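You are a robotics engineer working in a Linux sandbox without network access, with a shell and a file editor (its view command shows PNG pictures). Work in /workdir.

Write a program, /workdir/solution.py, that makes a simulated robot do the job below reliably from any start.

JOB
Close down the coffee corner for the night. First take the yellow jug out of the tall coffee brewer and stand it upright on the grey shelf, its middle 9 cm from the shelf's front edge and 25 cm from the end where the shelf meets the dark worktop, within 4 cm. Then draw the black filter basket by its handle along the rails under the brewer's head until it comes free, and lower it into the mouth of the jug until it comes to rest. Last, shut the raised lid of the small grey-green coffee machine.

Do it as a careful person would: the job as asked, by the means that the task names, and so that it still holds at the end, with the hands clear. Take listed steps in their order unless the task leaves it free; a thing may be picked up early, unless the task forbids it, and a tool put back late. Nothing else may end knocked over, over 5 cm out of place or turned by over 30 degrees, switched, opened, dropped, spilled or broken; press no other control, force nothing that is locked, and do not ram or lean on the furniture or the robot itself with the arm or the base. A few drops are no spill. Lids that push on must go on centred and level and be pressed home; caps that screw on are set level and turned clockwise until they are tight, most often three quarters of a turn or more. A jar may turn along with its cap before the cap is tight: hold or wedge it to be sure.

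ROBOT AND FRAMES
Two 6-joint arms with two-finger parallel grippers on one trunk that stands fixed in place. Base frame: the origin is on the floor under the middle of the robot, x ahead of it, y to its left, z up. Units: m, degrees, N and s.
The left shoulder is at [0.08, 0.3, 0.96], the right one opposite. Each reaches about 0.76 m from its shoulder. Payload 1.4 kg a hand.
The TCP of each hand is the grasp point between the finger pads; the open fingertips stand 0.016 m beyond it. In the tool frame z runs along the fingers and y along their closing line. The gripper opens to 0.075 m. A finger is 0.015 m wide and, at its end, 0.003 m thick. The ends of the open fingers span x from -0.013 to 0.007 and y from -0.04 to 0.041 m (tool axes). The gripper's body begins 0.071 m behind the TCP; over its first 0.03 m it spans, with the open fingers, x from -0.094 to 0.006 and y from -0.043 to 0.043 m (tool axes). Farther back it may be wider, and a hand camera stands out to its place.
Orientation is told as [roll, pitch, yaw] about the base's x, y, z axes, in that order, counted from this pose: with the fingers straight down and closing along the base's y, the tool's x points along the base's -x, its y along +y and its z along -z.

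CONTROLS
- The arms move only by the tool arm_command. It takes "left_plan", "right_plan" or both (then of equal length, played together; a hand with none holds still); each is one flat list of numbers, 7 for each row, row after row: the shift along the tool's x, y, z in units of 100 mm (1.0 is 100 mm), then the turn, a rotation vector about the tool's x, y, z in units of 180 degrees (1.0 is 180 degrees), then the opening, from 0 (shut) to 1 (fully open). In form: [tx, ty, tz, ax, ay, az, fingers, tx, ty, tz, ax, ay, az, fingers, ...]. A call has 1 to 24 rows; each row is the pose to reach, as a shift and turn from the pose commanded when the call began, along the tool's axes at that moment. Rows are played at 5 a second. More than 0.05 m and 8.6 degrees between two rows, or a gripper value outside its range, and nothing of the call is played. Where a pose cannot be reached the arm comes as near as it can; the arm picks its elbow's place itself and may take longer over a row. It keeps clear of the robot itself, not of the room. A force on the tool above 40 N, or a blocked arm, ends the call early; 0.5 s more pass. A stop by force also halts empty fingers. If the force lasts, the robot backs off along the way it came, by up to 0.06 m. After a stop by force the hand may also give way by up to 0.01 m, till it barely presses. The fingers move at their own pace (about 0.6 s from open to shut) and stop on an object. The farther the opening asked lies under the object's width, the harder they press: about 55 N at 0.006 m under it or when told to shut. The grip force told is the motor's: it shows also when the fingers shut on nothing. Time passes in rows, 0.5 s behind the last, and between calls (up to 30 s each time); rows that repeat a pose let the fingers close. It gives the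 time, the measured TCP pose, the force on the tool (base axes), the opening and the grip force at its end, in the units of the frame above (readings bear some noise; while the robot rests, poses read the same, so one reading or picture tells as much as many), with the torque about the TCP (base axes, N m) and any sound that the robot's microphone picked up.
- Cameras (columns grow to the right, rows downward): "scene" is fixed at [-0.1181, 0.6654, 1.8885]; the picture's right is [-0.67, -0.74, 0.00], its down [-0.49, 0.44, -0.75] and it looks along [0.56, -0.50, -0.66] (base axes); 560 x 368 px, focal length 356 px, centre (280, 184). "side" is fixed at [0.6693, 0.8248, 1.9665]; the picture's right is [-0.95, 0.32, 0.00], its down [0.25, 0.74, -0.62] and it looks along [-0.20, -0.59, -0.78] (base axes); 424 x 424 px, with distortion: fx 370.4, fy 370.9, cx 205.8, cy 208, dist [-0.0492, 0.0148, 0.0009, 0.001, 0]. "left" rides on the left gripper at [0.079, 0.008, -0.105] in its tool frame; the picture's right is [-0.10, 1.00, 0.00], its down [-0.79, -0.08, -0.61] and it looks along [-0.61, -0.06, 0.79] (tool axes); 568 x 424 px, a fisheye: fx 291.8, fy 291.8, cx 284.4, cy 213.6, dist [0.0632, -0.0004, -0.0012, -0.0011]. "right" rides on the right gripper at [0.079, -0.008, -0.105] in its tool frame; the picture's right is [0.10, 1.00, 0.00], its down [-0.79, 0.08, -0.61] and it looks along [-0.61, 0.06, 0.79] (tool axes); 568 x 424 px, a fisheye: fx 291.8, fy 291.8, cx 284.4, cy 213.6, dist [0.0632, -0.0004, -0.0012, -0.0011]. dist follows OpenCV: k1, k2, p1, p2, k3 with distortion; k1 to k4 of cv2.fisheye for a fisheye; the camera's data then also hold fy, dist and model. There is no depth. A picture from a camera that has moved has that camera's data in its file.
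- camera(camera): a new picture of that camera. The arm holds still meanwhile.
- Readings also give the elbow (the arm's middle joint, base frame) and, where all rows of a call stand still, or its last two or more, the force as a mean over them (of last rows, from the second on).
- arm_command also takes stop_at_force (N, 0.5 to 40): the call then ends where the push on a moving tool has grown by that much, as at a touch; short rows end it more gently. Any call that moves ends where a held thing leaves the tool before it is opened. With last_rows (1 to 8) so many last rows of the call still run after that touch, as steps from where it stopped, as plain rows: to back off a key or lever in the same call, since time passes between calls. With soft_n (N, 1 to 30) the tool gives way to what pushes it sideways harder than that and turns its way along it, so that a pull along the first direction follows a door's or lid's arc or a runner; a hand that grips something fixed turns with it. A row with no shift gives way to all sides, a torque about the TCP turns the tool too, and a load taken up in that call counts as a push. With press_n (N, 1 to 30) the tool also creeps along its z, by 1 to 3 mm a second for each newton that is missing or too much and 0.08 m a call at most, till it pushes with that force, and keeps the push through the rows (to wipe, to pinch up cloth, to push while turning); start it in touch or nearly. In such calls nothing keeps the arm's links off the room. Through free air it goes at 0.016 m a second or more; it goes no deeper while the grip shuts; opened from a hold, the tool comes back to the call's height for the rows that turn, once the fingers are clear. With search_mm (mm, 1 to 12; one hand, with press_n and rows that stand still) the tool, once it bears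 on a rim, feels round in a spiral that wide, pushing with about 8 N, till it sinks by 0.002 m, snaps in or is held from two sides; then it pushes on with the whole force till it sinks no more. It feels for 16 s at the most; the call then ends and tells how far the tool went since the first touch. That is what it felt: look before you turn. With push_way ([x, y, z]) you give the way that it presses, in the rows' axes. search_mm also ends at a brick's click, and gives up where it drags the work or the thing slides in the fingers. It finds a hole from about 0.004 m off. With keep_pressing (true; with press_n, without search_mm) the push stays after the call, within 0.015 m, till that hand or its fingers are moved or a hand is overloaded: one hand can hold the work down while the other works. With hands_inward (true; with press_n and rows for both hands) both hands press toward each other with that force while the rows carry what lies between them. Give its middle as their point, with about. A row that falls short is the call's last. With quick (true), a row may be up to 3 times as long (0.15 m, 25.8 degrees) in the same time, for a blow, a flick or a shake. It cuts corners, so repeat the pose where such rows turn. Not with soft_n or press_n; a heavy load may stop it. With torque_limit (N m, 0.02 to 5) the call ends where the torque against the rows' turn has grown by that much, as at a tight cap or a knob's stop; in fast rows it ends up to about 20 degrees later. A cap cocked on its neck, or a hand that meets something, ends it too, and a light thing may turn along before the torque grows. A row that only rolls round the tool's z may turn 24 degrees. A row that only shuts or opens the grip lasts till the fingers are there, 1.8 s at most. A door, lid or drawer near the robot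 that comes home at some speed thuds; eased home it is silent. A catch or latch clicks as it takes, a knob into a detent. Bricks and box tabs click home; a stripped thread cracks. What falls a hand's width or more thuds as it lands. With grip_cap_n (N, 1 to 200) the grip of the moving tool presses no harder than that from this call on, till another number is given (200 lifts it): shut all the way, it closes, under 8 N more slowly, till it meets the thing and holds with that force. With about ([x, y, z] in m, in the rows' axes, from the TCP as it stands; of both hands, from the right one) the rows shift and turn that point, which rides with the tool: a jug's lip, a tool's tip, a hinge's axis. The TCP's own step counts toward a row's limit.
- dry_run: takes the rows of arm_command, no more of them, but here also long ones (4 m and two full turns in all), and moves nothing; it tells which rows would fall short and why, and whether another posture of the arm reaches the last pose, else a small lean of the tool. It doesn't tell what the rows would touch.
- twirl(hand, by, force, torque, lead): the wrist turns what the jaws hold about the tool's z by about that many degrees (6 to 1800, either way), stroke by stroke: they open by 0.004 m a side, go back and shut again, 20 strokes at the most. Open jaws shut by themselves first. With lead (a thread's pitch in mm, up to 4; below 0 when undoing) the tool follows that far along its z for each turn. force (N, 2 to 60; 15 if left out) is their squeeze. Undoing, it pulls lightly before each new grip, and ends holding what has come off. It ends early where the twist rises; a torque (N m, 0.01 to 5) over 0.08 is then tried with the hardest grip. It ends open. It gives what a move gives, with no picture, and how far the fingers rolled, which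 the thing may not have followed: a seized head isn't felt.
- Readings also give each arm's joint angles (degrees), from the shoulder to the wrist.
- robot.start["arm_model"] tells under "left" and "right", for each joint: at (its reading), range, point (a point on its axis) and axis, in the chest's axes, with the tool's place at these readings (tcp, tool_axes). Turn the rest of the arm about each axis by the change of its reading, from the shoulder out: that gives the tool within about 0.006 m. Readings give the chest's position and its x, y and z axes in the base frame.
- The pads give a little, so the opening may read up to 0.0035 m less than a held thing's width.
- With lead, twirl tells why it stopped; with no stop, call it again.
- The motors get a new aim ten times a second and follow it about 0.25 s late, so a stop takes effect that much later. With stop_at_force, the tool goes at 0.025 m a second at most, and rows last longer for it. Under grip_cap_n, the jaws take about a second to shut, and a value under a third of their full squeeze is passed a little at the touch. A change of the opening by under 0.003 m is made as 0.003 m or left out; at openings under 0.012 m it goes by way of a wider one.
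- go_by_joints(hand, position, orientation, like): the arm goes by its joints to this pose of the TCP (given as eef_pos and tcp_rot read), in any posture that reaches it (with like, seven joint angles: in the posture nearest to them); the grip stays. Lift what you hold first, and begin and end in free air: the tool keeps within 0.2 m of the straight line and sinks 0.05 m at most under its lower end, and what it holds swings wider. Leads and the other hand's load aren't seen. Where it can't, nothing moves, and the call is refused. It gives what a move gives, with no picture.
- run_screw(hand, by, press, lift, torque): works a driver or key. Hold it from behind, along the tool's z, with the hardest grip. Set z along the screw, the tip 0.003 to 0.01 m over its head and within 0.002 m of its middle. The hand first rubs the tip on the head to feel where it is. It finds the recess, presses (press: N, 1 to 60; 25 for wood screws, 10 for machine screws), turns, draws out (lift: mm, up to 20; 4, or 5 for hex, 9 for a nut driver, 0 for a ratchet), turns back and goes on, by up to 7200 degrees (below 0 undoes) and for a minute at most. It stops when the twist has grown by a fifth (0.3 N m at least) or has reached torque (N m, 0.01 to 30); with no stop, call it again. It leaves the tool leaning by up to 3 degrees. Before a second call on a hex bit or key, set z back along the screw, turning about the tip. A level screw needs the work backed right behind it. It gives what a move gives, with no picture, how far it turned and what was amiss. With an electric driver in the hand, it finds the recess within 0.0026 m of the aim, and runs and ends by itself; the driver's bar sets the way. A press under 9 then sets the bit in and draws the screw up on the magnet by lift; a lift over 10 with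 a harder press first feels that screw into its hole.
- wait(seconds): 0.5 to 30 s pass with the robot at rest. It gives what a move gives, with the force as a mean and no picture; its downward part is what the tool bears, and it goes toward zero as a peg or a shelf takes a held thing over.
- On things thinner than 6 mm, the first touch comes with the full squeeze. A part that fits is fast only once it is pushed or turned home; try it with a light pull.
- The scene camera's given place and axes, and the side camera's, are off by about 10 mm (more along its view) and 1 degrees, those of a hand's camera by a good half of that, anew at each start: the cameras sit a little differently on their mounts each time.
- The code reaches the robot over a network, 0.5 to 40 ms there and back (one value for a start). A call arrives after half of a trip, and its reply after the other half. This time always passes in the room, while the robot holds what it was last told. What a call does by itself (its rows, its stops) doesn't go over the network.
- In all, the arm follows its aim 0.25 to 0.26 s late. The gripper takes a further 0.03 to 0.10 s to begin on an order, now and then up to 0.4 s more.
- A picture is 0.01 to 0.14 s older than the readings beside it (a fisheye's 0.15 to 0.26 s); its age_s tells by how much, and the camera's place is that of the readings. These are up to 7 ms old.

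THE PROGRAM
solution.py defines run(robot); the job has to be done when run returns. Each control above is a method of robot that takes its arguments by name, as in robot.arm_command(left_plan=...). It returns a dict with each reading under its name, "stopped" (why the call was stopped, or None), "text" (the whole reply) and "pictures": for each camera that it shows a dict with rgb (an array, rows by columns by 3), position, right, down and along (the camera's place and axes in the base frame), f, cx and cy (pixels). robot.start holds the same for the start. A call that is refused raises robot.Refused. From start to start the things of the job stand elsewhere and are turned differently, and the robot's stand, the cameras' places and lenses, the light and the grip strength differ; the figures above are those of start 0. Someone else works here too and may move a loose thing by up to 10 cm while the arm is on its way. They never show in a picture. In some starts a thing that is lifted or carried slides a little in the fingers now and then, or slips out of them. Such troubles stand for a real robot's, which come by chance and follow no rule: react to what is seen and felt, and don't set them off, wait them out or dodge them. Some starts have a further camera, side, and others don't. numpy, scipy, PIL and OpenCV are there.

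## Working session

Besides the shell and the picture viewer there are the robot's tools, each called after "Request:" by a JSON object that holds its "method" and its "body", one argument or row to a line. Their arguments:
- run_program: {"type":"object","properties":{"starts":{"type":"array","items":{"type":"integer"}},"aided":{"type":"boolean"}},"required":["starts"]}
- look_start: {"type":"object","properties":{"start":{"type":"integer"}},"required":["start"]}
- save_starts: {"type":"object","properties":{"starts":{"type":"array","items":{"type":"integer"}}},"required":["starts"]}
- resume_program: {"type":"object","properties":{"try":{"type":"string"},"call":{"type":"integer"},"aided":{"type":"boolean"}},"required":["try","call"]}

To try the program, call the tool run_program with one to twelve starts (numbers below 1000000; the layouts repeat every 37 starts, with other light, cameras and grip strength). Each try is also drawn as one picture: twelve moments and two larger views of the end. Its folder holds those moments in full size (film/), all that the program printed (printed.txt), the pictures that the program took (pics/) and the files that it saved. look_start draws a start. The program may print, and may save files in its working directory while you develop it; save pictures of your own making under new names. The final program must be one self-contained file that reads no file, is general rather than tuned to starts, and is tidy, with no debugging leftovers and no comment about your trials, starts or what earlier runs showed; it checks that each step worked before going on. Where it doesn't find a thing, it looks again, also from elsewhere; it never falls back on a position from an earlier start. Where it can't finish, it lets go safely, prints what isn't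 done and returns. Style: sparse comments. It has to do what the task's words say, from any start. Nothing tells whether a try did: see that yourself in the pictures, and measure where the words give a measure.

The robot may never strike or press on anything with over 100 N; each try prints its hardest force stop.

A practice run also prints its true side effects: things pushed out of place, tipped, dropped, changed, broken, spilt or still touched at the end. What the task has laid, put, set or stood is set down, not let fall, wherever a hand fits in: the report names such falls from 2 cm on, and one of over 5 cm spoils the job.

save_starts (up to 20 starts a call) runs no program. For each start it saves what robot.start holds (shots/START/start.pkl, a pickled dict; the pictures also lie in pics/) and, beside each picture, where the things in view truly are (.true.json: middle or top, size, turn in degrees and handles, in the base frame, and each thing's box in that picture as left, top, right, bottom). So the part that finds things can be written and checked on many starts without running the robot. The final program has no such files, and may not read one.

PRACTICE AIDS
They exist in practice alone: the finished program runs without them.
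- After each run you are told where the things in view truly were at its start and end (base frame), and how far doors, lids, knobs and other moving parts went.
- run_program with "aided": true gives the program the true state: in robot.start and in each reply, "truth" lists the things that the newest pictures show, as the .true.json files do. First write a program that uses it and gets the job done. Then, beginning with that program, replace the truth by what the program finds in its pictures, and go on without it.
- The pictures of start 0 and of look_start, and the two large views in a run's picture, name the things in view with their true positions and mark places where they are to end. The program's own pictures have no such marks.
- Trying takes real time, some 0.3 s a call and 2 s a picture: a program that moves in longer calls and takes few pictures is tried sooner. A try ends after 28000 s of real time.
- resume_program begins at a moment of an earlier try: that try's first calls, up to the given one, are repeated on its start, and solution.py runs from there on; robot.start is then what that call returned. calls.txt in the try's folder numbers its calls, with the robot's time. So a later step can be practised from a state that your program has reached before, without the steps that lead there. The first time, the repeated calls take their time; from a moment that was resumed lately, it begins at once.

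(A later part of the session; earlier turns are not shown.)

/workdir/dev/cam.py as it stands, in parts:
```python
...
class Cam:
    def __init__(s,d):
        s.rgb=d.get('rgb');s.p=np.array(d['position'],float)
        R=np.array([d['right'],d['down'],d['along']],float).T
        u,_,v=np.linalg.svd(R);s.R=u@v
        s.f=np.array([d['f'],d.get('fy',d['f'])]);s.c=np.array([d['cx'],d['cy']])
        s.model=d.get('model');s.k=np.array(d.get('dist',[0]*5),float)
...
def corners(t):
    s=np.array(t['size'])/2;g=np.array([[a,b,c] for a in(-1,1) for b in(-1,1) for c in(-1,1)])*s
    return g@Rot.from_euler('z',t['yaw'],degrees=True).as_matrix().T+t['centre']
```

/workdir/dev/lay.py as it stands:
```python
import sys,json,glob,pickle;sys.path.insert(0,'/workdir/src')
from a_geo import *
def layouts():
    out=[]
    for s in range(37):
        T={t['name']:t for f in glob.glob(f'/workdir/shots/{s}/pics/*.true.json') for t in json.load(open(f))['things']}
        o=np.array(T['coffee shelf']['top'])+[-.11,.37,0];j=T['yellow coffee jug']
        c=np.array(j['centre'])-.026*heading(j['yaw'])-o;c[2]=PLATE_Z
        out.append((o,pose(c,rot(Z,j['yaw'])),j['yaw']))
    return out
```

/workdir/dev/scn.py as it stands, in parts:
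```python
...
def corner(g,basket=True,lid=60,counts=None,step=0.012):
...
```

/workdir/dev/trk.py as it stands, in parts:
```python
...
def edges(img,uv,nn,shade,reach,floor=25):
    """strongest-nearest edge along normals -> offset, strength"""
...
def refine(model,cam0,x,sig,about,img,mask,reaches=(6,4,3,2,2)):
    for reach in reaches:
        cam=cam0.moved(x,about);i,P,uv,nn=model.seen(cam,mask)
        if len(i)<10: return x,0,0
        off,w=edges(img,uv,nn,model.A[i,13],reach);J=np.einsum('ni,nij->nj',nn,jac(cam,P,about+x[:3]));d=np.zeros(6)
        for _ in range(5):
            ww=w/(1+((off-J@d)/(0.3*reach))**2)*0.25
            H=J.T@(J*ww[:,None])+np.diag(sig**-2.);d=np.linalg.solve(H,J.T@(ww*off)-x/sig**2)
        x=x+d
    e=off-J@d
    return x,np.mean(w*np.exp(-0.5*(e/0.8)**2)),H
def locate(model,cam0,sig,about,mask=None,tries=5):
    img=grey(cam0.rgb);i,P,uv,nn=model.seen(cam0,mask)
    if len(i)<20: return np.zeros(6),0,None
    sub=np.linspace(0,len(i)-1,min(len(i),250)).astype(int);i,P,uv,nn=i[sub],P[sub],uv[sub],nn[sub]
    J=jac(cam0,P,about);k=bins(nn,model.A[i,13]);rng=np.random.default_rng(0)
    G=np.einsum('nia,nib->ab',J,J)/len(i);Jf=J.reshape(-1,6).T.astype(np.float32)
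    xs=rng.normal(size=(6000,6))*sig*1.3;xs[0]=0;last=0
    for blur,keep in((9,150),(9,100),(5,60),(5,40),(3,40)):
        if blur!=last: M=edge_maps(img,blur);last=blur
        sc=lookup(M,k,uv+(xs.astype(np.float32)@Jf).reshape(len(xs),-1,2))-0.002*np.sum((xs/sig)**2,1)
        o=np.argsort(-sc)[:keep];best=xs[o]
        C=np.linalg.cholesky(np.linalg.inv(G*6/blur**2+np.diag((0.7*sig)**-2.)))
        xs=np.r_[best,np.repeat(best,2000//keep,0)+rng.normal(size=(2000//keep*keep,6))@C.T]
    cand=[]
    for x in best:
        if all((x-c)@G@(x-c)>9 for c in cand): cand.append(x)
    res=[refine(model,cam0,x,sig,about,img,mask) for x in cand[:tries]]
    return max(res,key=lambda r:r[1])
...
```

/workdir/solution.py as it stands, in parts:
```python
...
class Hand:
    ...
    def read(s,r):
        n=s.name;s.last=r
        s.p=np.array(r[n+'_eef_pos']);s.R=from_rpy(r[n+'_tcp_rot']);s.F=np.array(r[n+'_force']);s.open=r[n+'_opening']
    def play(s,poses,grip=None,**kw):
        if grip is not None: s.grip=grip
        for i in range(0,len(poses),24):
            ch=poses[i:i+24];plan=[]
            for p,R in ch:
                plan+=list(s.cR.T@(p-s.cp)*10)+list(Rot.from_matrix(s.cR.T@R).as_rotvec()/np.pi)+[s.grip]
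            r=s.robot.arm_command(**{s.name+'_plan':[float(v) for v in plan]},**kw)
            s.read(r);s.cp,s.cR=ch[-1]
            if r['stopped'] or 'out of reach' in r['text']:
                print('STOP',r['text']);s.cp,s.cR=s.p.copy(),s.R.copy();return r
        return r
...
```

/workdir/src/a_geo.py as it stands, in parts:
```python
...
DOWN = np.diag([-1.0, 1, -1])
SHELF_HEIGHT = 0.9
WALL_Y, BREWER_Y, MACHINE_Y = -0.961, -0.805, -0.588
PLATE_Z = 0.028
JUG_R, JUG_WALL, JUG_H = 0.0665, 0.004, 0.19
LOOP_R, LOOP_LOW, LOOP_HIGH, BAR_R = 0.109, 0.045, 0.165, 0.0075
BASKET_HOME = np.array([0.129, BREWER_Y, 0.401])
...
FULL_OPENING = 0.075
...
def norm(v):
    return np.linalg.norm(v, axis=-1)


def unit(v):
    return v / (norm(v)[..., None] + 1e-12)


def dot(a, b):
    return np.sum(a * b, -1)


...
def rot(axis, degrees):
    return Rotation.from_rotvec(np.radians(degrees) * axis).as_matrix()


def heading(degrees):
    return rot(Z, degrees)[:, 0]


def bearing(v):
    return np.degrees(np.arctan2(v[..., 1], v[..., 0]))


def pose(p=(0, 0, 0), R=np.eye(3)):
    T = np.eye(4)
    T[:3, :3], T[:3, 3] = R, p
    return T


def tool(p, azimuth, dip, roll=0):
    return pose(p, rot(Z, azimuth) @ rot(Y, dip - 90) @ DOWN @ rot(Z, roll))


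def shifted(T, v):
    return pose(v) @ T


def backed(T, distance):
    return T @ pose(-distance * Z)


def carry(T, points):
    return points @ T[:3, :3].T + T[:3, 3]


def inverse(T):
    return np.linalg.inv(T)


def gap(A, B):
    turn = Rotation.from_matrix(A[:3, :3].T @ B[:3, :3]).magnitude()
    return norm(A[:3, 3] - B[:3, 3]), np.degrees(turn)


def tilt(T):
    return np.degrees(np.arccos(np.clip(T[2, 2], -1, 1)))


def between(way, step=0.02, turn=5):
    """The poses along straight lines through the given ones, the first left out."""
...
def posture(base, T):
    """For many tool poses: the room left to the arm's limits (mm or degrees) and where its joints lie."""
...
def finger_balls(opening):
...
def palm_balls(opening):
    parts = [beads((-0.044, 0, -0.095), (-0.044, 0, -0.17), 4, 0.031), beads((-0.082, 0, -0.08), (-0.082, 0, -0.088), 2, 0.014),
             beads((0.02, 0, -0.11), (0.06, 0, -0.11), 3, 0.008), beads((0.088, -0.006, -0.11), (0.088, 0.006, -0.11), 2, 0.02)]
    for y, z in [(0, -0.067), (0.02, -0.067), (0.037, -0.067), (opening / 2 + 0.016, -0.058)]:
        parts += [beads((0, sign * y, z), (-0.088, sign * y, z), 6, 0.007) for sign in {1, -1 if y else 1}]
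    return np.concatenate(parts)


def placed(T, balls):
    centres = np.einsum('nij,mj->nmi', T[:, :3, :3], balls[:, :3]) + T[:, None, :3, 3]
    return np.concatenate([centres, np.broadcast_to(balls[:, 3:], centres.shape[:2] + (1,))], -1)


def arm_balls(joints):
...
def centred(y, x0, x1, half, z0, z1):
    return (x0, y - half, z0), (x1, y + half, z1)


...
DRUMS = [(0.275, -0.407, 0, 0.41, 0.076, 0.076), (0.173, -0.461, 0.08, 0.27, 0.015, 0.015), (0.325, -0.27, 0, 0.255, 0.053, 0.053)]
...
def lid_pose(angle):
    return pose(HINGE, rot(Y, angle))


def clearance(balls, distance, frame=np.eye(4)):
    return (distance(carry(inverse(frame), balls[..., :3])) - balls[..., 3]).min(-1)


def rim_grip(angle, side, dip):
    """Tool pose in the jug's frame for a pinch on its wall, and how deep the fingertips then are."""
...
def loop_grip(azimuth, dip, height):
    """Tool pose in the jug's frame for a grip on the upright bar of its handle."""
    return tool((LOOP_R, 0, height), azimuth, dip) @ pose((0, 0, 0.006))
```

```bash
cd /workdir/src; cat > b_see.py <<'E'
from a_geo import *


class Camera:
    def __init__(self, picture, T=None):
        self.rgb = np.asarray(picture['rgb'])
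        self.focal = np.array([picture['f'], picture.get('fy', picture['f'])])
        self.centre = np.array([picture['cx'], picture['cy']])
        self.fisheye = picture.get('model') == 'fisheye'
        self.dist = np.array(picture.get('dist', [0] * 5), float)
        axes = Rotation.from_matrix(np.array([picture['right'], picture['down'], picture['along']]).T).as_matrix()
        self.T = pose(picture['position'], axes) if T is None else T
        self.blind = np.zeros(self.rgb.shape[:2], np.uint8)
        red, green, blue = cv2.split(cv2.GaussianBlur(self.rgb.astype(np.float32), (0, 0), 0.7))
        self.grey = (red + green + blue) / 3
        self.gold = np.maximum(np.minimum(red, 1.5 * green) - 1.6 * blue, 0)
        self.yellow = np.clip((self.gold / (red + 25) - 0.25) / 0.2, 0, 1)

    @property
    def eye(self):
        return self.T[:3, 3]

    def at(self, T):
        other = copy.copy(self)
        other.T = T
        return other

    def within(self, frame):
        return self.at(inverse(frame) @ self.T)

    def nudged(self, step, about):
        return self.at(pose(about + step[:3], Rotation.from_rotvec(step[3:]).as_matrix()) @ pose(-about) @ self.T)

    def project(self, points):
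        q, k = (points - self.eye) @ self.T[:3, :3], self.dist
        if self.fisheye:
            r = np.hypot(q[..., 0], q[..., 1]) + 1e-12
            angle = np.arctan2(r, q[..., 2])
            a2 = np.minimum(angle, 1.4) ** 2
            xy = q[..., :2] * (angle * (1 + a2 * (k[0] + a2 * (k[1] + a2 * (k[2] + a2 * k[3])))) / r)[..., None]
        else:
            x, y = np.moveaxis(q[..., :2] / np.maximum(q[..., 2:], 1e-3), -1, 0)
            r2 = np.minimum(x * x + y * y, 1.5)
            g = 1 + r2 * (k[0] + r2 * (k[1] + r2 * k[4]))
            xy = np.stack([x * g + 2 * k[2] * x * y + k[3] * (r2 + 2 * x * x), y * g + k[2] * (r2 + 2 * y * y) + 2 * k[3] * x * y], -1)
        return xy * self.focal + self.centre

    def pick(self, image, uv):
        return image[np.clip(uv[..., 1], 0, image.shape[0] - 1).astype(int), np.clip(uv[..., 0], 0, image.shape[1] - 1).astype(int)]

    def shows(self, uv):
        return np.all((uv > 3) & (uv < np.array(self.blind.shape[::-1]) - 4), -1) & (self.pick(self.blind, uv) == 0)

    def blot(self, corners):
        """Takes a convex body out of what the picture is trusted for."""
        share = np.linspace(0, 1, 7)[:, None, None, None]
        points = (corners[:, None] * share + corners[None] * (1 - share)).reshape(-1, 3)
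        points = points[unit(points - self.eye) @ self.T[:3, 2] > 0.1]
        if len(points):
            hull = cv2.convexHull(self.project(points).astype(np.int32))
            self.blind = self.blind.copy()
            cv2.fillConvexPoly(self.blind, hull, 1)
            cv2.polylines(self.blind, [hull], True, 1, 8)

    def sensitivity(self, points, about):
        uv = self.project(points)
        return np.stack([(self.nudged(1e-4 * e, about).project(points) - uv) / 1e-4 for e in np.eye(6)], -1)


class Shape:
    """Edges to look for in a picture, with the solids that hide them. Shade is 1 for light, -1 for dark, 0 for either."""
    CORNER, MARK, LEFT, RIGHT = range(4)

    def __init__(self, step):
        self.step, self.edges, self.boxes, self.drums = step, np.zeros((0, 15)), [], []

    def add(self, points, along, a, b, radius, shade, kind):
        columns = [np.broadcast_to(v, points.shape) for v in (points, along, a, b)]
        self.edges = np.r_[self.edges, np.column_stack(columns + [np.broadcast_to(v, len(points)) for v in (radius, shade, kind)])]

    def shares(self, length):
        count = max(2, round(length / self.step))
        return (np.arange(count) + 0.5) / count

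    def line(self, p, q, a, shade, b=None, radius=0, sparse=1):
        p, q = np.array(p, float), np.array(q, float)
        points = p + (q - p) * self.shares(norm(q - p) / sparse)[:, None]
        self.add(points, unit(q - p), a, a if b is None else b, radius, shade, self.MARK if b is None else self.CORNER)

    def rod(self, p, q, radius, shade):
        points = p + np.subtract(q, p) * self.shares(norm(np.subtract(q, p)))[:, None]
        for kind in (self.LEFT, self.RIGHT):
            self.add(points, unit(np.subtract(q, p)), 0, 0, radius, shade, kind)

    def block(self, lo, hi, frame=np.eye(4), inset=0.0015):
        self.boxes.append((inverse(frame), np.add(lo, inset), np.subtract(hi, inset)))

    def box(self, lo, hi, shade, radius=0, frame=np.eye(4)):
        centre, half, R = carry(frame, np.add(lo, hi) / 2), np.subtract(hi, lo) / 2 - radius, frame[:3, :3]
        for i, u, v in itertools.product(range(3), (-1, 1), (-1, 1)):
            j, k = (i + 1) % 3, (i + 2) % 3
            middle = centre + u * half[j] * R[:, j] + v * half[k] * R[:, k]
            if half[i] > 0.004:
                self.line(middle - half[i] * R[:, i], middle + half[i] * R[:, i], u * R[:, j], shade, v * R[:, k], radius)
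        self.block(lo, hi, frame, 0.0015 + 0.3 * radius)

    def ring(self, centre, size, axis, shade, face=None, radius=0, facing=None):
        angles = 2 * np.pi * self.shares(max(2 * np.pi * size, 12 * self.step))[:, None]
        first = unit(np.cross(axis, [0.1, 1, 0.2]))
        out = np.cos(angles) * first + np.sin(angles) * np.cross(axis, first)
        a = out if facing is None else facing
        self.add(centre + (size - radius) * out, np.cross(axis, out), a, a if face is None else face, radius, shade,
                 self.MARK if face is None else self.CORNER)

    def drum(self, x, y, z0, z1, r0, r1, shade, foot=False, top=False, radius=0):
        share = self.shares(z1 - z0)
        for kind in (self.LEFT, self.RIGHT):
            self.add([x, y, z0] + (z1 - z0) * share[:, None] * Z, Z, (r1 - r0) / (z1 - z0) * X, 0, r0 + (r1 - r0) * share, shade, kind)
        if foot:
            self.ring((x, y, z0 + radius), r0, Z, shade, -Z, radius)
        if top:
            self.ring((x, y, z1 - radius), r1, Z, shade, Z, radius)
        self.drums.append((x, y, z0 + 0.002 + 0.6 * radius, z1 - 0.002, r0 - 0.002, r1 - 0.002))

    def hidden(self, eye, points):
        ray = points - eye
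        reach, hidden = 1 - 0.004 / norm(ray), np.zeros(ray.shape[:-1], bool)
        for frame, lo, hi in self.boxes:
            start, d = carry(frame, eye), ray @ frame[:3, :3].T + 1e-12
            t0, t1 = (lo - start) / d, (hi - start) / d
            enter, leave = np.minimum(t0, t1).max(-1), np.maximum(t0, t1).min(-1)
            hidden |= (enter < leave) & (leave > 0) & (enter < reach)
        for x, y, z0, z1, r0, r1 in self.drums:
            start, flat, rise = eye[:2] - [x, y], ray[..., :2], ray[..., 2] + 1e-12
            t0, t1 = (z0 - eye[2]) / rise, (z1 - eye[2]) / rise
            enter, leave = np.maximum(np.minimum(t0, t1), 0), np.minimum(np.maximum(t0, t1), reach)
            t = np.clip(-(flat @ start) / (dot(flat, flat) + 1e-12), enter, leave)
            hidden |= (enter < leave) & (norm(start + t[..., None] * flat) < r0 + (r1 - r0) * (eye[2] + t * rise - z0) / (z1 - z0))
        return hidden

    def seen(self, camera):
        """The visible outline: points, their pixels, outward normals in the picture and shades."""
        core, along, a, b = np.split(self.edges[:, :12], 4, 1)
        radius, shade, kind = self.edges[:, 12:].T
        ray, curved = core - camera.eye, kind >= self.LEFT
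        out = unit(np.cross(along, ray))
        out *= np.where(curved, np.where(kind == self.LEFT, 1, -1), np.sign(dot(out, a + b)))[:, None]
        flat = ray - dot(ray, along)[:, None] * along
        lean = np.clip(radius / (norm(flat) + 1e-9), 0, 0.9)[:, None]
        out = out * np.sqrt(1 - lean ** 2) - unit(flat) * lean
        points, along = core + radius[:, None] * out, along + (curved * a[:, 0])[:, None] * out
        uv = camera.project(points)
        tangent = camera.project(points + 0.002 * along) - uv
        normal = unit(tangent[:, ::-1] * [-1, 1])
        normal *= np.sign(dot(normal, camera.project(points + 0.002 * out) - uv))[:, None]
        good = (kind != self.CORNER) | ((dot(out, a) > 0) & (dot(out, b) > 0))
        good &= camera.shows(uv) & (unit(ray) @ camera.T[:3, 2] > 0.3) & (norm(tangent) * norm(ray) > 0.0005 * camera.focal[0])
        good[good] = ~self.hidden(camera.eye, points[good])
        return points[good], uv[good], normal[good], shade[good]


def find_edges(image, uv, normal, shade, reach):
    """Along each normal, how far off the likeliest edge is and how clear it is."""
    steps = np.arange(-reach - 2, reach + 3)
    profile = 0
    for aside in (-1.5, 0, 1.5):
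        grid = (uv[:, None] + steps[:, None] * normal[:, None] + aside * normal[:, None, ::-1] * [-1, 1] - 0.5).astype(np.float32)
        profile = profile + cv2.remap(image, grid[..., 0], grid[..., 1], cv2.INTER_LINEAR, borderMode=cv2.BORDER_REPLICATE) / 3
    drop = profile[:, :-2] - profile[:, 2:]
    drop = np.where(shade[:, None] == 0, abs(drop), drop * shade[:, None])
    contrast = drop[:, 1:-1] / (profile[:, 2:-2] + 25)
    peak = (drop[:, 1:-1] >= drop[:, :-2]) & (drop[:, 1:-1] > drop[:, 2:])
    score = np.where(peak, np.tanh(contrast / 0.25), 0) * np.exp(-0.5 * (steps[2:-2] / (0.8 * reach)) ** 2)
    row, best = np.arange(len(uv)), score.argmax(1)
    a, b, c = (drop[row, best + k] for k in range(3))
    offset = steps[best + 2] + np.clip(0.5 * (a - c) / np.minimum(a - 2 * b + c, -1e-6), -0.5, 0.5)
    return offset, np.where(score[row, best] > 0, np.clip((contrast[row, best] - 0.04) / 0.16, 0, 1), 0)


def edge_maps(image, blur):
    gx, gy = cv2.Sobel(image, cv2.CV_32F, 1, 0) / 4, cv2.Sobel(image, cv2.CV_32F, 0, 1) / 4
    slope = np.hypot(gx, gy) + 1e-6
    strength, maps = np.clip((slope / (image + 25) - 0.04) / 0.2, 0, 1), []
    for angle in np.arange(16) * np.pi / 8:
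        facing = np.clip((-gx * float(np.cos(angle)) - gy * float(np.sin(angle))) / slope, 0, 1)
        thick = cv2.dilate(strength * np.where(facing > 0.6, facing, 0) ** 12, np.ones((blur, blur), np.uint8))
        maps.append(cv2.GaussianBlur(thick, (0, 0), blur / 2 + 0.3))
    maps = np.array(maps)
    return np.concatenate([maps, np.maximum(maps[:8], maps[8:])])


def edge_support(maps, uv, normal, shade):
    k = np.round(bearing(normal) / 22.5).astype(int)
    k = np.where(shade == 0, 16 + k % 8, (k + 8 * (shade < 0)) % 16)
    u, v = np.clip(uv[..., 0], 0, maps.shape[2] - 1).astype(int), np.clip(uv[..., 1], 0, maps.shape[1] - 1).astype(int)
    return maps[k, v, u].mean(-1)


def snap(shape, camera, image, spread, about, step=np.zeros(6), reaches=(6, 4, 3, 2, 2)):
    """Moves the camera till the shape's outline lies on the image's edges; gives the match (0 to 1) and the camera."""
    for reach in reaches:
        moved = camera.nudged(step, about)
        points, uv, normal, shade = shape.seen(moved)
        if len(points) < 12:
            return 0, camera
        offset, weight = find_edges(image, uv, normal, shade, reach)
        J, change = np.einsum('ni,nij->nj', normal, moved.sensitivity(points, about + step[:3])), np.zeros(6)
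        for _ in range(5):
            w = 0.25 * weight / (1 + ((offset - J @ change) / (0.3 * reach)) ** 2)
            change = np.linalg.solve(J.T @ (J * w[:, None]) + np.diag(spread ** -2), J.T @ (w * offset) - step / spread ** 2)
        step = step + change
    return np.mean(weight * np.exp(-0.5 * ((offset - J @ change) / 0.8) ** 2)), camera.nudged(step, about)


def locate(shape, camera, image, spread, about, tries=4):
    """As snap, after a search through the given spread of shifts and turns."""
    spread, outline = np.array(spread, float), shape.seen(camera)
    if len(outline[0]) < 20:
        return 0, camera
    points, uv, normal, shade = (column[::len(column) // 250 + 1] for column in outline)
    J, random = camera.sensitivity(points, about), np.random.default_rng(0)
    metric = np.einsum('nia,nib->ab', J, J) / len(points)
    steps = np.r_[np.zeros((1, 6)), 1.3 * spread * random.normal(size=(6000, 6))]
    maps = {blur: edge_maps(image, blur) for blur in (9, 5, 3)}
    for blur, keep in ((9, 150), (9, 100), (5, 60), (5, 40), (3, 40)):
        moved = uv + (steps @ J.reshape(-1, 6).T).reshape(len(steps), -1, 2)
        best = steps[np.argsort(0.002 * dot(steps / spread, steps / spread) - edge_support(maps[blur], moved, normal, shade))[:keep]]
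        scatter = np.linalg.cholesky(inverse(metric * 6 / blur ** 2 + np.diag((0.7 * spread) ** -2)))
        steps = np.repeat(best, 2000 // keep, 0)
        steps = np.r_[best, steps + random.normal(size=steps.shape) @ scatter.T]
    starts = []
    for step in best:
        if all((step - other) @ metric @ (step - other) > 9 for other in starts):
            starts.append(step)
    return max((snap(shape, camera, image, spread, about, step) for step in starts[:tries]), key=lambda fit: fit[0])


def corner_shape(lid=None, basket=True, jug=None):
    s, b, m = Shape(0.012), BREWER_Y, MACHINE_Y
    s.line((0.409, WALL_Y, 0.599), (0.409, 1, 0.599), Z, -1, sparse=3)
    s.line((0.015, WALL_Y, 0.599), (0.409, WALL_Y, 0.599), Z, -1, sparse=2)
    s.line((0.015, WALL_Y, 0), (0.015, WALL_Y, 0.599), -X, -1, sparse=2)
    s.block((0, -1.46, -1), (0.5, WALL_Y, 2), inset=0.003)
    s.line((0, 0, 0), (0.409, 0, 0), -Y, -1)
    s.line((0, WALL_Y, 0), (0, 0, 0), Z, 0, sparse=2)
    s.line((0, WALL_Y, -0.017), (0, 0, -0.017), -Z, 0, sparse=2)

    s.box(*centred(b, 0.0276, 0.38, 0.0978, 0, 0.029), -1, 0.004)
    s.box(*centred(b, 0.221, 0.38, 0.0984, 0.029, 0.43), 1, 0.003)
    s.box(*centred(b, 0.0357, 0.38, 0.0988, 0.43, 0.4483), 0, 0.002)
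    s.box(*centred(b, 0.049, 0.38, 0.1009, 0.4483, 0.5447), 0, 0.003)
    s.box(*centred(b, 0.0297, 0.049, 0.1, 0.453, 0.5437), -1, 0.005)
    s.block(*centred(b, 0.036, 0.38, 0.1, 0.44, 0.555))
    s.line((0.0357, b - 0.099, 0.43), (0.0357, b + 0.099, 0.43), -Z, 1)
    s.line((0.0357, b - 0.099, 0.4483), (0.0357, b + 0.099, 0.4483), Z, 1)
    s.ring((0.021, b - 0.062, 0.492), 0.011, X, 1)
    for sign in (1, -1):
        s.box(*centred(b + sign * 0.0847, 0.05, 0.221, 0.0148, 0.4033, 0.4035), 0)
        s.line((0.05, b + sign * 0.07, 0.4033), (0.05, b + sign * 0.0994, 0.4033), -Z, 1)
        s.line((0.05, b + sign * 0.0994, 0.4033), (0.05, b + sign * 0.0994, 0.43), sign * Y, 1)
        s.line((0.0746, m + sign * 0.0579, 0.0213), (0.186, m + sign * 0.0579, 0.0213), sign * Y, -1)
        s.line((0.19, m + sign * 0.0519, 0.03), (0.19, m + sign * 0.0519, 0.165), sign * Y, -1)
    if basket:
        s.drum(0.129, b, 0.33, 0.4, 0.0297, 0.0588, -1, foot=True)
        s.block((-0.151, -0.011, -0.01), (0, 0.011, 0.01), pose(BASKET_HOME), 0)

    s.box(*centred(m, 0.0816, 0.2118, 0.0689, 0.1653, 0.2537), 1, 0.012)
    s.box(*centred(m, 0.19, 0.2605, 0.0681, 0.02, 0.2684), 1, 0.012)
    s.box(*centred(m, 0.0692, 0.35, 0.0744, 0, 0.0196), 1, 0.007)
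    s.line((0.19, m - 0.052, 0.0297), (0.19, m + 0.052, 0.0297), -Z, -1)
    s.ring((0.073, m, 0.2), 0.0116, X, 1)
    if lid is not None:
        s.box((-0.1417, -0.0671, 0), (0.0163, 0.0671, 0.0181), -1, 0.007, lid_pose(lid))

    x, y = DRUMS[0][:2]
    s.drum(x, y, 0, 0.0237, 0.0753, 0.0753, -1, foot=True)
    s.drum(x, y, 0.0237, 0.2644, 0.075, 0.075, 0)
    s.drum(x, y, 0.2644, 0.338, 0.0753, 0.0753, -1)
    s.drum(x, y, 0.338, 0.3677, 0.0753, 0.046, -1)
    s.drum(x, y, 0.3677, 0.4057, 0.0346, 0.0346, -1, top=True, radius=0.006)
    s.ring((x, y, 0.0237), 0.0753, Z, -1, facing=Z)
    s.ring((x, y, 0.2644), 0.0753, Z, -1, facing=-Z)
    s.drum(*DRUMS[2][:2], 0, 0.2537, 0.0514, 0.0514, 1, foot=True, top=True)
    if jug is not None:
        s.drums.append((*jug[:2, 3], jug[2, 3], jug[2, 3] + JUG_H, JUG_R + 0.006, JUG_R + 0.006))
    return s


def finger_shape(side, opening):
    s = Shape(0.003)
    for sign in (1, -1):
        def at(x, y, z):
            return x, sign * (y + opening / 2) + 0.001, z
        plated = sign == side
        wide, knee, heel = (0.021, -0.0515, -0.0683) if plated else (0.023, -0.0545, -0.0624)
        outer = [at(0.0058, 0.0016, 0.016), at(0.0074, 0.0059, -0.0146), at(0.0074, wide, knee), at(0.0074, wide, heel)]
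        inner = [at(0.0058, 0, 0.016), at(-0.0088, 0, 0.0155), at(-0.0473, 0, -0.0416)]
        for points, out in ((outer, sign * Y), (inner, -sign * Y - X)):
            for p, q in zip(points, points[1:]):
                s.line(p, q, out, -1)
        if plated:
            s.line(at(0.0074, -0.016, -0.0643), at(0.0074, -0.03, -0.0643), Z, -1)
        else:
            s.line(at(0.0074, wide, heel), at(-0.0176, wide, heel), -Z, -1)
    return s


def hand_parts(side, opening):
    """Convex parts of a gripper, as corners in its tool frame."""
    middle = [(0.007, 0.0065, -0.015), (-0.028, 0, -0.015), (0.007, 0, -0.015)]
    tip = [(0.007, 0, 0.016), (0.007, 0.002, 0.016), (-0.009, 0, 0.016), (-0.009, 0.002, 0.016)]
    root = [(0.007, 0.022, -0.052), (0.007, 0.022, -0.07), (0.007, 0, -0.07), (-0.06, 0, -0.06), (-0.06, 0.022, -0.07)]
    carriage = list(itertools.product((0.008, -0.02), (-0.038, 0.022), (-0.064, -0.08)))
    parts = [(np.array(part) + opening / 2 * Y) * [1, sign, 1] for sign in (1, -1) for part in (middle + tip, middle + root)]
    return parts + [(np.array(carriage) + opening / 2 * Y) * [1, side, 1],
                    np.array(list(itertools.product((0.008, -0.09), (-0.046, 0.046), (-0.072, -0.11))))]


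def camera_mount(picture, side, opening):
    """Where a hand's camera really sits, from the outline of the fingers in its picture."""
    along = unit(np.array([-0.609, -0.06 * side, 0.791]))
    down = unit(np.cross(along, [-0.098 * side, 0.995, 0]))
    camera = Camera(picture, pose((0.079, 0.008 * side, -0.105), np.array([np.cross(down, along), down, along]).T))
    match, fitted = locate(finger_shape(side, opening), camera, camera.grey, [0.005] * 3 + [0.009] * 3, camera.eye)
    return match, fitted.T


def find_corner(picture):
    """The room's origin in the base frame as a fixed camera sees it, and the match."""
    camera, shape, usual = Camera(picture), corner_shape(lid=60), np.array([0.43, 0.56, SHELF_HEIGHT])
    origins = usual + np.array(list(itertools.product(np.arange(-0.15, 0.151, 0.015), np.arange(-0.3, 0.301, 0.015), [0])))
    points, _, normal, shade = shape.seen(camera.within(pose(usual)))
    support = edge_support(edge_maps(camera.grey, 7), camera.project(points + origins[:, None]), normal, shade)
    starts = []
    for origin in origins[np.argsort(-support)]:
        if len(starts) < 3 and all(norm(origin - other) > 0.06 for other in starts):
            starts.append(origin)
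    middle, fits = np.array([0.1, -0.65, 0.2]), []
    for origin in starts:
        view = camera.within(pose(origin))
        match, view = locate(shape, view, view.grey, [0.015] * 3 + [0.015] * 3, view.eye, 2)
        fits.append((match, carry(camera.T @ inverse(view.T), middle) - middle))
    return max(fits, key=lambda fit: fit[0])
E
cd ../dev; cat > t1.py <<'E'
from lay import *
from b_see import *
import time
np.set_printoptions(precision=0,suppress=True)
for s,(o,J,yaw) in enumerate(layouts()):
    st=pickle.load(open(f'/workdir/shots/{s}/start.pkl','rb'));t=time.time()
    print(s,end=' ')
    for n in('scene','side'):
        q,O=find_corner(st['pictures'][n]);print(n,round(q,2),(O-o)*1000,end=' ')
    print([round(float(camera_mount(st['pictures'][h],sd,.075)[0]),2) for h,sd in(('left',1),('right',-1))],round(time.time()-t,1))
E
python3 t1.py
```

```text
0 scene 0.63 [-17.  14. -14.] side 0.57 [4. 3. 7.] [0.89, 0.92] 2.8
1 scene 0.6 [-7.  0. 38.] side 0.53 [-12.  -9. -12.] [0.82, 0.92] 2.6
2 scene 0.64 [ 2. -7. 10.] side 0.61 [16. 27.  5.] [0.84, 0.92] 2.5
3 scene 0.54 [-7. -5. -2.] side 0.53 [-7. -5. 10.] [0.84, 0.92] 2.7
4 scene 0.58 [ 20.  18. -20.] side 0.53 [ 6. 17.  5.] [0.87, 0.94] 2.4
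5 scene 0.55 [-15.  16. -23.] side 0.6 [ 2. -9. -1.] [0.83, 0.93] 2.5
6 scene 0.6 [-63.  14.  12.] side 0.62 [ 9. 13. -8.] [0.83, 0.91] 2.5
7 scene 0.6 [ 10. -11.  23.] side 0.58 [-14.   5.   2.] [0.89, 0.89] 2.5
8 scene 0.55 [-8. -3.  4.] side 0.56 [-14.  -2.   6.] [0.85, 0.82] 2.7
9 scene 0.6 [-5. -9. 15.] side 0.54 [9. 7. 9.] [0.84, 0.96] 2.6
10 scene 0.65 [  5.  10. -16.] side 0.44 [ 2. -2. 11.] [0.86, 0.92] 2.8
11 scene 0.61 [-10.  24.  23.] side 0.58 [ -6.  11. -18.] [0.83, 0.96] 2.8
12 scene 0.59 [ 22.  14. -14.] side 0.6 [ 2.  7. -4.] [0.89, 0.93] 2.7
13 scene 0.59 [  7. -17.   5.] side 0.6 [-7.  7.  4.] [0.86, 0.93] 2.7
14 scene 0.57 [ 9.  2. -5.] side 0.55 [-7.  9.  3.] [0.87, 0.94] 2.5
15 scene 0.61 [10. -6.  3.] side 0.57 [5. 5. 1.] [0.86, 0.92] 2.6
16 scene 0.6 [31.  2. 10.] side 0.57 [  5. -12.   1.] [0.81, 0.93] 2.5
17 scene 0.6 [ -8. -13.  21.] side 0.58 [ -1.  13. -23.] [0.85, 0.93] 2.5
18 scene 0.59 [ 13.   0. -15.] side 0.57 [ 9. 12. -1.] [0.92, 0.94] 2.5
19 scene 0.63 [-10. -10.  -4.] side 0.51 [-5. -4.  6.] [0.86, 0.93] 2.5
20 scene 0.59 [10. 13. 14.] side 0.53 [-5.  3. -4.] [0.9, 0.78] 2.4
21 scene 0.61 [-20. -17.  11.] side 0.53 [11.  3.  6.] [0.82, 0.91] 2.5
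22 scene 0.65 [  1.  11. -13.] side 0.54 [ 8. -6.  4.] [0.92, 0.92] 2.4
23 scene 0.6 [-2. -1. -6.] side 0.62 [ 2.  5. -7.] [0.9, 0.93] 2.5
24 scene 0.61 [30. -9.  6.] side 0.54 [-1. -8. -2.] [0.86, 0.91] 2.5
25 scene 0.56 [-22.   4.  -5.] side 0.53 [-1. -2.  0.] [0.87, 0.93] 2.4
26 scene 0.55 [-14. -19.   3.] side 0.6 [-13.   4.  10.] [0.9, 0.95] 2.4
27 scene 0.66 [-9. 16. -5.] side 0.59 [  5.  25. -16.] [0.89, 0.92] 2.5
28 scene 0.65 [ -3.  -3. -28.] side 0.56 [-22.   4.   6.] [0.84, 0.94] 2.5
29 scene 0.61 [-6. -1. 30.] side 0.59 [-4.  5.  9.] [0.8, 0.91] 2.5
30 scene 0.53 [19. -2.  1.] side 0.52 [18. 12.  1.] [0.8, 0.92] 2.5
31 scene 0.6 [-4.  1. 27.] side 0.55 [-10.  -5.   1.] [0.85, 0.93] 2.5
32 scene 0.54 [ -1.   1. -17.] side 0.49 [-4.  3. 14.] [0.83, 0.92] 2.5
33 scene 0.61 [ 13. -18.  15.] side 0.61 [-5. 14.  3.] [0.88, 0.78] 2.5
34 scene 0.61 [-5. 13. 19.] side 0.54 [4. 2. 3.] [0.81, 0.91] 2.4
35 scene 0.67 [-15. -20.  10.] side 0.57 [-12.  19.  -3.] [0.87, 0.94] 2.4
36 scene 0.58 [ 16.   9. -19.] side 0.61 [10. 25. -0.] [0.79, 0.93] 2.4
```

```bash
cd /workdir/src; python3 - <<'E'
s=open('b_see.py').read()
i=s.index('def find_corner')
s=s[:i]+'''def find_corner(camera, around, span):
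    """The match, and the room's origin in the base frame as this camera sees it."""
    shape, steps = corner_shape(lid=60), np.arange(-span, span + 0.001, 0.015)
    origins = around + np.array(list(itertools.product(steps[abs(steps) < 0.16], steps, [0])))
    points, _, normal, shade = shape.seen(camera.within(pose(around)))
    support = edge_support(edge_maps(camera.grey, 9), camera.project(points + origins[:, None]), normal, shade)
    starts = []
    for origin in origins[np.argsort(-support)]:
        if len(starts) < 3 and all(norm(origin - other) > 0.04 for other in starts):
            starts.append(origin)
    middle, fits = np.array([0.1, -0.65, 0.2]), []
    for origin in starts:
        view = camera.within(pose(origin))
        match, view = locate(shape, view, view.grey, [0.015] * 3 + [0.03 if view.fisheye else 0.015] * 3, view.eye, 2)
        fits.append((match, carry(camera.T @ inverse(view.T), middle) - middle))
    return max(fits, key=lambda fit: fit[0])


def jug_shape(loop):
    s = Shape(0.005)
    s.drum(0, 0, 0.01, JUG_H, JUG_R, JUG_R, 1, top=True, radius=0.001)
    s.ring((0, 0, 0.008), JUG_R, Z, 1, -Z, 0.008)
    if loop:
        s.rod((LOOP_R, 0, LOOP_LOW + 0.01), (LOOP_R, 0, LOOP_HIGH - 0.01), BAR_R, 1)
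        for z in (LOOP_LOW, LOOP_HIGH):
            s.rod((JUG_R + 0.003, 0, z), (LOOP_R - 0.01, 0, z), BAR_R, 1)
    return s


def ground(points):
    on_plate = (abs(points[..., 1] - BREWER_Y) < 0.1) & (points[..., 0] > 0.027)
    return PLATE_Z * on_plate


def spot_jug(view, room, around, span):
    """The likeliest place of the standing jug near a given one, and how clearly it shows there."""
    steps = np.arange(-span, span + 0.001, 0.006)
    feet = around + np.array(list(itertools.product(steps[abs(steps) < 0.16], steps, [0])))
    feet[:, 2] = ground(feet)
    feet = feet[feet[:, 0] > 0]
    away = unit((feet - view.eye) * [1, 1, 0])
    lean = np.clip(JUG_R / norm((feet - view.eye)[:, :2]), 0, 0.9)[:, None]
    probes = [(feet - JUG_R * away, -Z), (feet + JUG_H * Z + np.sign(view.eye[2] - JUG_H - feet[:, 2:]) * JUG_R * away, Z)] * 2
    for sign, height in itertools.product((1, -1), (0.03, 0.08, 0.13, 0.18)):
        out = sign * np.cross(Z, away) * np.sqrt(1 - lean ** 2) - lean * away
        probes.append((feet + JUG_R * out + height * Z, out))
    score = 0
    for (edge, out), depth in itertools.product(probes, (0.007, 0.018)):
        inner, outer = view.project(edge - depth * out), view.project(edge + depth * out)
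        usable = view.shows(inner) & view.shows(outer)
        score = score + usable * view.pick(view.yellow, inner) * (1 - view.pick(view.yellow, outer)) / (2 * len(probes))
    return score.max(), feet[score.argmax()]


def fit_jug(view, jug, spread, loop, about=None):
    """The match, and the jug's pose with its outline laid on the yellow's edge."""
    about = JUG_H / 2 * Z if about is None else about
    match, fitted = locate(jug_shape(loop), view.within(jug), view.gold, spread, about, 2)
    return match, view.T @ inverse(fitted.T)


YAWS = np.arange(-180, 180, 3)


def loop_votes(view, jug, room):
    """For each turn of the jug about its axis, how well the handle would fit the yellow beside the body."""
    loop = np.r_[np.linspace((LOOP_R, 0, LOOP_LOW + 0.005), (LOOP_R, 0, LOOP_HIGH - 0.005), 8),
                 [(x, 0, z) for x in (0.08, 0.09, 0.1) for z in (LOOP_LOW, LOOP_HIGH)]]
    points = carry(jug, np.array([loop @ rot(Z, yaw).T for yaw in YAWS]))
    body, eye = Shape(1), view.within(jug).eye
    body.drums.append((0, 0, -0.003, JUG_H + 0.003, JUG_R + 0.003, JUG_R + 0.003))
    uv = view.project(points)
    beside = ~body.hidden(eye, eye + 5 * (carry(inverse(jug), points) - eye))
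    usable = beside & view.shows(uv) & ~room.hidden(view.eye, points)
    return np.sum(usable * (2 * view.pick(view.yellow, uv) - 1), 1)
'''
open('b_see.py','w').write(s)
E
cat > c_hand.py <<'E'
from b_see import *


class Hand:
    """One arm. Its readings are off a little; the offset is learnt anew from each look at the corner."""

    def __init__(self, robot, name, origin):
        self.robot, self.name, self.origin = robot, name, origin
        self.side = 1 if name == 'left' else -1
        self.base = np.array([0.06, 0.3 * self.side, 0.96]) - origin
        self.shift, self.turn = np.zeros(3), np.eye(3)
        self.read(robot.start)
        self.aim, self.grip, self.load = self.reading, self.opening, None
        self.mount_match, self.mount = camera_mount(robot.start['pictures'][name], self.side, self.opening)

    def read(self, reply):
        turn = Rotation.from_euler('xyz', reply[self.name + '_tcp_rot'], degrees=True).as_matrix()
        self.reading = pose(reply[self.name + '_eef_pos'] - self.origin, turn @ DOWN)
        self.opening = reply[self.name + '_opening']
        self.force = np.array(reply.get(self.name + '_mean force', reply[self.name + '_force']))

    @property
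    def T(self):
        return self.true(self.reading)

    def true(self, reading):
        return pose(reading[:3, 3] + self.shift, self.turn @ reading[:3, :3])

    def as_read(self, T):
        reading = np.array(T)
        reading[..., :3, :3], reading[..., :3, 3] = self.turn.T @ T[..., :3, :3], T[..., :3, 3] - self.shift
        return reading

    def room_left(self, poses):
        return posture(self.base, self.as_read(poses))[0]

    def balls(self, poses, opening):
        """The fingers, and the rest of the arm, as balls."""
        joints = posture(self.base + self.shift, poses)[1]
        return placed(poses, finger_balls(opening)), np.concatenate([placed(poses, palm_balls(opening)), arm_balls(joints)], 1)

    def play(self, aims, **options):
        """Plays the rows; tells whether all of them ran."""
        for first in range(0, len(aims), 24):
            rows = inverse(self.aim) @ aims[first:first + 24]
            plan = np.c_[10 * rows[:, :3, 3], Rotation.from_matrix(rows[:, :3, :3]).as_rotvec() / np.pi,
                         np.full(len(rows), min(self.grip / FULL_OPENING, 1))]
            reply = self.robot.arm_command(**{self.name + '_plan': plan.ravel().tolist()}, **options)
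            self.read(reply)
            self.stopped = reply['stopped'] or ('out of reach' if 'out of reach' in reply['text'] else None)
            self.aim = self.reading if self.stopped or 'soft_n' in options else aims[first:first + 24][-1]
            if self.stopped:
                return False
        return True

    def move(self, *way, step=0.02, turn=5, rest=1, **options):
        aims = between([self.aim, *self.as_read(np.array(way))], step, turn)
        return self.play(np.concatenate([aims] + [aims[-1:]] * rest), **options)

    def settle(self, target, within=0.002):
        """Works off the sag that keeps the tool from its target."""
        wanted = self.as_read(target)
        for _ in range(2):
            distance, angle = gap(self.reading, wanted)
            if (distance < within and angle < 1) or distance > 0.03 or angle > 8:
                return
            self.aim = self.reading
            if not self.move(target):
                return

    def set_grip(self, opening, **options):
        self.grip = opening
        self.play(np.array([self.aim] * 4), **options)

    def look(self):
        view = Camera(self.robot.camera(camera=self.name)['pictures'][self.name], self.mount)
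        for part in hand_parts(self.side, self.opening):
            view.blot(part)
        return view.at(self.T @ self.mount)

    def align(self, view, shape, spread=(0.007, 0.03)):
        """Learns the readings' offset from where the corner shows in a picture; gives the match and the corrected view."""
        match, fitted = locate(shape, view, view.grey, np.repeat(spread, 3), self.T[:3, 3])
        if match < 0.4:
            return match, view
        T = fitted.T @ inverse(self.mount)
        self.shift, self.turn = T[:3, 3] - self.reading[:3, 3], T[:3, :3] @ self.reading[:3, :3].T
        return match, fitted
E
cat > ../dev/dbg.py <<'E'
import pickle
np.set_printoptions(precision=3,suppress=True,linewidth=160)
class Spy:
    def __init__(s,robot): s.r=robot;s.start=robot.start;s.Refused=robot.Refused;s.truth={};s.n=0;s.last=robot.start;s.note(robot.start)
    def note(s,r):
        for t in r.get('truth',None) or []: s.truth[t['name']]=t
        if 'left_eef_pos' in r: s.last=r
    def __getattr__(s,k):
        def f(**kw):
            r=getattr(s.r,k)(**kw);s.note(r);s.n+=1
            if r.get('stopped') or 'out of reach' in r['text']: print('  STOP',s.n,r.get('stopped'),'|',r['text'].split('time_s')[0][:300])
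            if 'sound' in r['text'] or 'heard' in r['text']: print('  SOUND',s.n,[l for l in r['text'].split('\n') if 'sound' in l or 'heard' in l])
            return r
        return f
def ang(T): return np.round([bearing(T[:3,2]),-np.degrees(np.arcsin(T[2,2]))],1)
def tell(h,tag=''):
    print(h.robot.n,tag,h.name,'p',h.T[:3,3],'az,dip',ang(h.T),'lag',np.round(1000*(h.reading[:3,3]-h.aim[:3,3]),1),'F',h.force,'tq',h.robot.last[h.name+'_ft_torque'],'open',h.opening,h.robot.last[h.name+'_grasp_force'])
def offs(h): return f'shift {np.round(1000*h.shift,1)} turn {np.round(Rotation.from_matrix(h.turn).as_rotvec(degrees=True),1)}'
def jstr(J): return f'{J[:3,3]} yaw {bearing(J[:3,0]):.1f} tilt {tilt(J):.1f} toward {bearing(J[:3,2]):.0f}'
def true_origin(robot): return np.array(robot.truth['coffee pad machine']['centre'])-[0.207,-0.588,0.135]
def true_jug(robot):
    j=robot.truth['yellow coffee jug'];c=np.array(j['centre'])-.026*heading(j['yaw'])-true_origin(robot)-.095*Z
    return f"truth {c} yaw {j['yaw']} tilt {j['tilt']}"
def drawn(view,shapes,k=2):
    im=cv2.resize((255*(view.rgb[...,::-1]/255.)**.7).astype(np.uint8),None,fx=k,fy=k,interpolation=cv2.INTER_CUBIC)
    for shape,frame,image in shapes:
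        P,uv,nn,sh=shape.seen(view.within(frame))
        if not len(P): continue
        off,w=find_edges(getattr(view,image),uv,nn,sh,2)
        for u,n,o,ww in zip(uv*k,nn,off,w):
            t=np.array([-n[1],n[0]])*1.5*k
            cv2.line(im,tuple((u-t).astype(int)),tuple((u+t).astype(int)),(0,255,0) if ww>.3 and abs(o)<1 else (0,0,255),1,cv2.LINE_AA)
    cs,_=cv2.findContours(view.blind,cv2.RETR_LIST,cv2.CHAIN_APPROX_SIMPLE);cv2.drawContours(im,[c*k for c in cs],-1,(255,128,0),1)
    return im[::-1,::-1].copy() if view.fisheye else im
def keep(robot,tag,view,*shapes,**extra):
    cv2.imwrite(f'v{robot.n:03d}_{tag}.jpg',drawn(view,shapes))
    pickle.dump(dict(rgb=view.rgb,T=view.T,blind=np.packbits(view.blind),focal=view.focal,centre=view.centre,dist=view.dist,fisheye=view.fisheye,truth=robot.truth,**extra),open(f'v{robot.n:03d}_{tag}.pkl','wb'))
E
cat > ../dev/mk.sh <<'E'
#!/bin/bash
cd /workdir
cat src/a_geo.py src/b_see.py src/c_hand.py dev/dbg.py "$@" | grep -v '^from [a-e]_[a-z]* import' > solution.py
E
cat > ../dev/p1.py <<'E'
def run(robot):
    robot=Spy(robot)
    q,O=find_corner(Camera(robot.start['pictures']['scene']),np.array([.43,.56,.9]),.3);O[2]=.9
    print('origin',q,O,true_origin(robot))
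    L,R=Hand(robot,'left',O),Hand(robot,'right',O)
    room=corner_shape(60,jug=pose((.125,BREWER_Y,.028)))
    L.move(shifted(L.T,(-.02,0,.07)),tool(np.array([.33,.3,1.15])-O,0,50),step=.03,turn=7)
    R.move(shifted(R.T,(-.02,0,.07)),tool(np.array([.32,-.25,1.15])-O,0,50),step=.03,turn=7)
    for h in(L,R):
        v=h.look();q,v=h.align(v,room,(.02,.03));print(h.name,q,offs(h));keep(robot,'first',v,(room,np.eye(4),'grey'))
    votes=0
    for az in(20,-20):
        R.move(tool(np.array([.12,BREWER_Y,.27])-.19*heading(az),az,42),step=.03,turn=7)
        v=R.look();q,v=R.align(v,room);print(q,offs(R))
        sc,foot=spot_jug(v,room,np.array([.12,BREWER_Y,0]),.1);q,J=fit_jug(v,pose(foot),[.008,.008,.001,.004,.004,.001],False)
        votes=votes+loop_votes(v,J,corner_shape(60));print(sc,foot,q,jstr(J),true_jug(robot))
        keep(robot,'jug',v,(room,np.eye(4),'grey'),(jug_shape(False),J,'gold'))
    print(votes.max(),YAWS[votes>votes.max()-2])
    yaw=np.median(YAWS[votes>votes.max()-2]) if votes.max()<4 else YAWS[votes.argmax()]
    J=pose(J[:3,3],rot(Z,yaw));best=(-1,)
    def clear(T,opening):
        F,B=R.balls(T,opening);A=np.concatenate([F,B],1)
        return np.min([clearance(A,to_furniture),clearance(A,to_basket,pose(BASKET_HOME)),clearance(A,to_lid,lid_pose(60))]),F,B
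    if abs(yaw)<55:
        for side in(1,-1):
            for az in range(-60,61,5):
                G,h=rim_grip(az+90*side-yaw,side,20);G=J@G;up=shifted(G,side*heading(az+90)*.004+(h+.01)*Z)
                way=[shifted(up,-.1*heading(az)),up,G];T=between(way,.01);c,F,B=clear(T,.04);c=min(c,clearance(F,to_jug_loop,J).min())
                if R.room_left(T).min()>5 and c>best[0]: best=(c,way,side,az)
    else:
        for az in range(-60,61,5):
            for dip in(0,10,20):
                G=J@loop_grip(az-yaw,dip,.125);way=[backed(G,.1),G];T=between(way,.01);c,F,B=clear(T,.04)
                c=min(c,clearance(B,to_jug,J).min(),clearance(F,to_jug_wall,J).min()+.01)
                if R.room_left(T).min()>5 and c>best[0]: best=(c,way,az,dip)
    print(best[0],best[2:]);way=best[1]
    R.move(backed(way[0],.02),way[0]);R.settle(way[0]);tell(R,'pre')
    v=R.look();q,v=R.align(v,room);q2,J2=fit_jug(v,J,[.005,.005,.001,.004,.004,.1],True);print(q,offs(R),q2,jstr(J2),true_jug(robot));keep(robot,'pre',v,(room,np.eye(4),'grey'),(jug_shape(True),J2,'gold'))
    way=[J2@inverse(J)@T for T in way];J=J2
    R.set_grip(.04)
    for T in way[1:]:
        R.move(T,step=.01,stop_at_force=12);tell(R,'way');R.settle(T);tell(R,'settled')
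    def see(tag):
        nonlocal G
        v=R.look();q,Jn=fit_jug(v,R.T@inverse(G),[.004,.004,.004,.05,.05,.05],True,G[:3,3]);G=inverse(Jn)@R.T
        print(tag,round(q,2),jstr(Jn),true_jug(robot),'G',G[:3,3]);keep(robot,tag,v,(jug_shape(True),Jn,'gold'))
    G=inverse(J)@R.T;see('open')
    R.set_grip(0);tell(R,'shut');see('shut')
    A=R.true(R.aim)
    R.move(shifted(A,.015*Z),step=.005,rest=4);tell(R,'lift');see('lift')
    R.move(shifted(A,.025*Z-.03*X),step=.005,rest=4);tell(R,'lift');see('lift2')
    R.move(shifted(A,.03*Z-.05*X),shifted(A,.03*Z-.02*X),shifted(A,.03*Z-.05*X),step=.02,rest=4);tell(R,'shake');see('shake')
    robot.wait(seconds=10);see('wait');robot.camera(camera='side');robot.camera(camera='scene')
    R.move(shifted(A,.025*Z-.02*X),shifted(A,-.02*X),step=.005,rest=4);tell(R,'down');see('down')
    R.set_grip(.04);tell(R,'open');see('opened')
E
bash ../dev/mk.sh dev/p1.py; cd ..; python3 -c "import solution"
```

```text
(no output)
```

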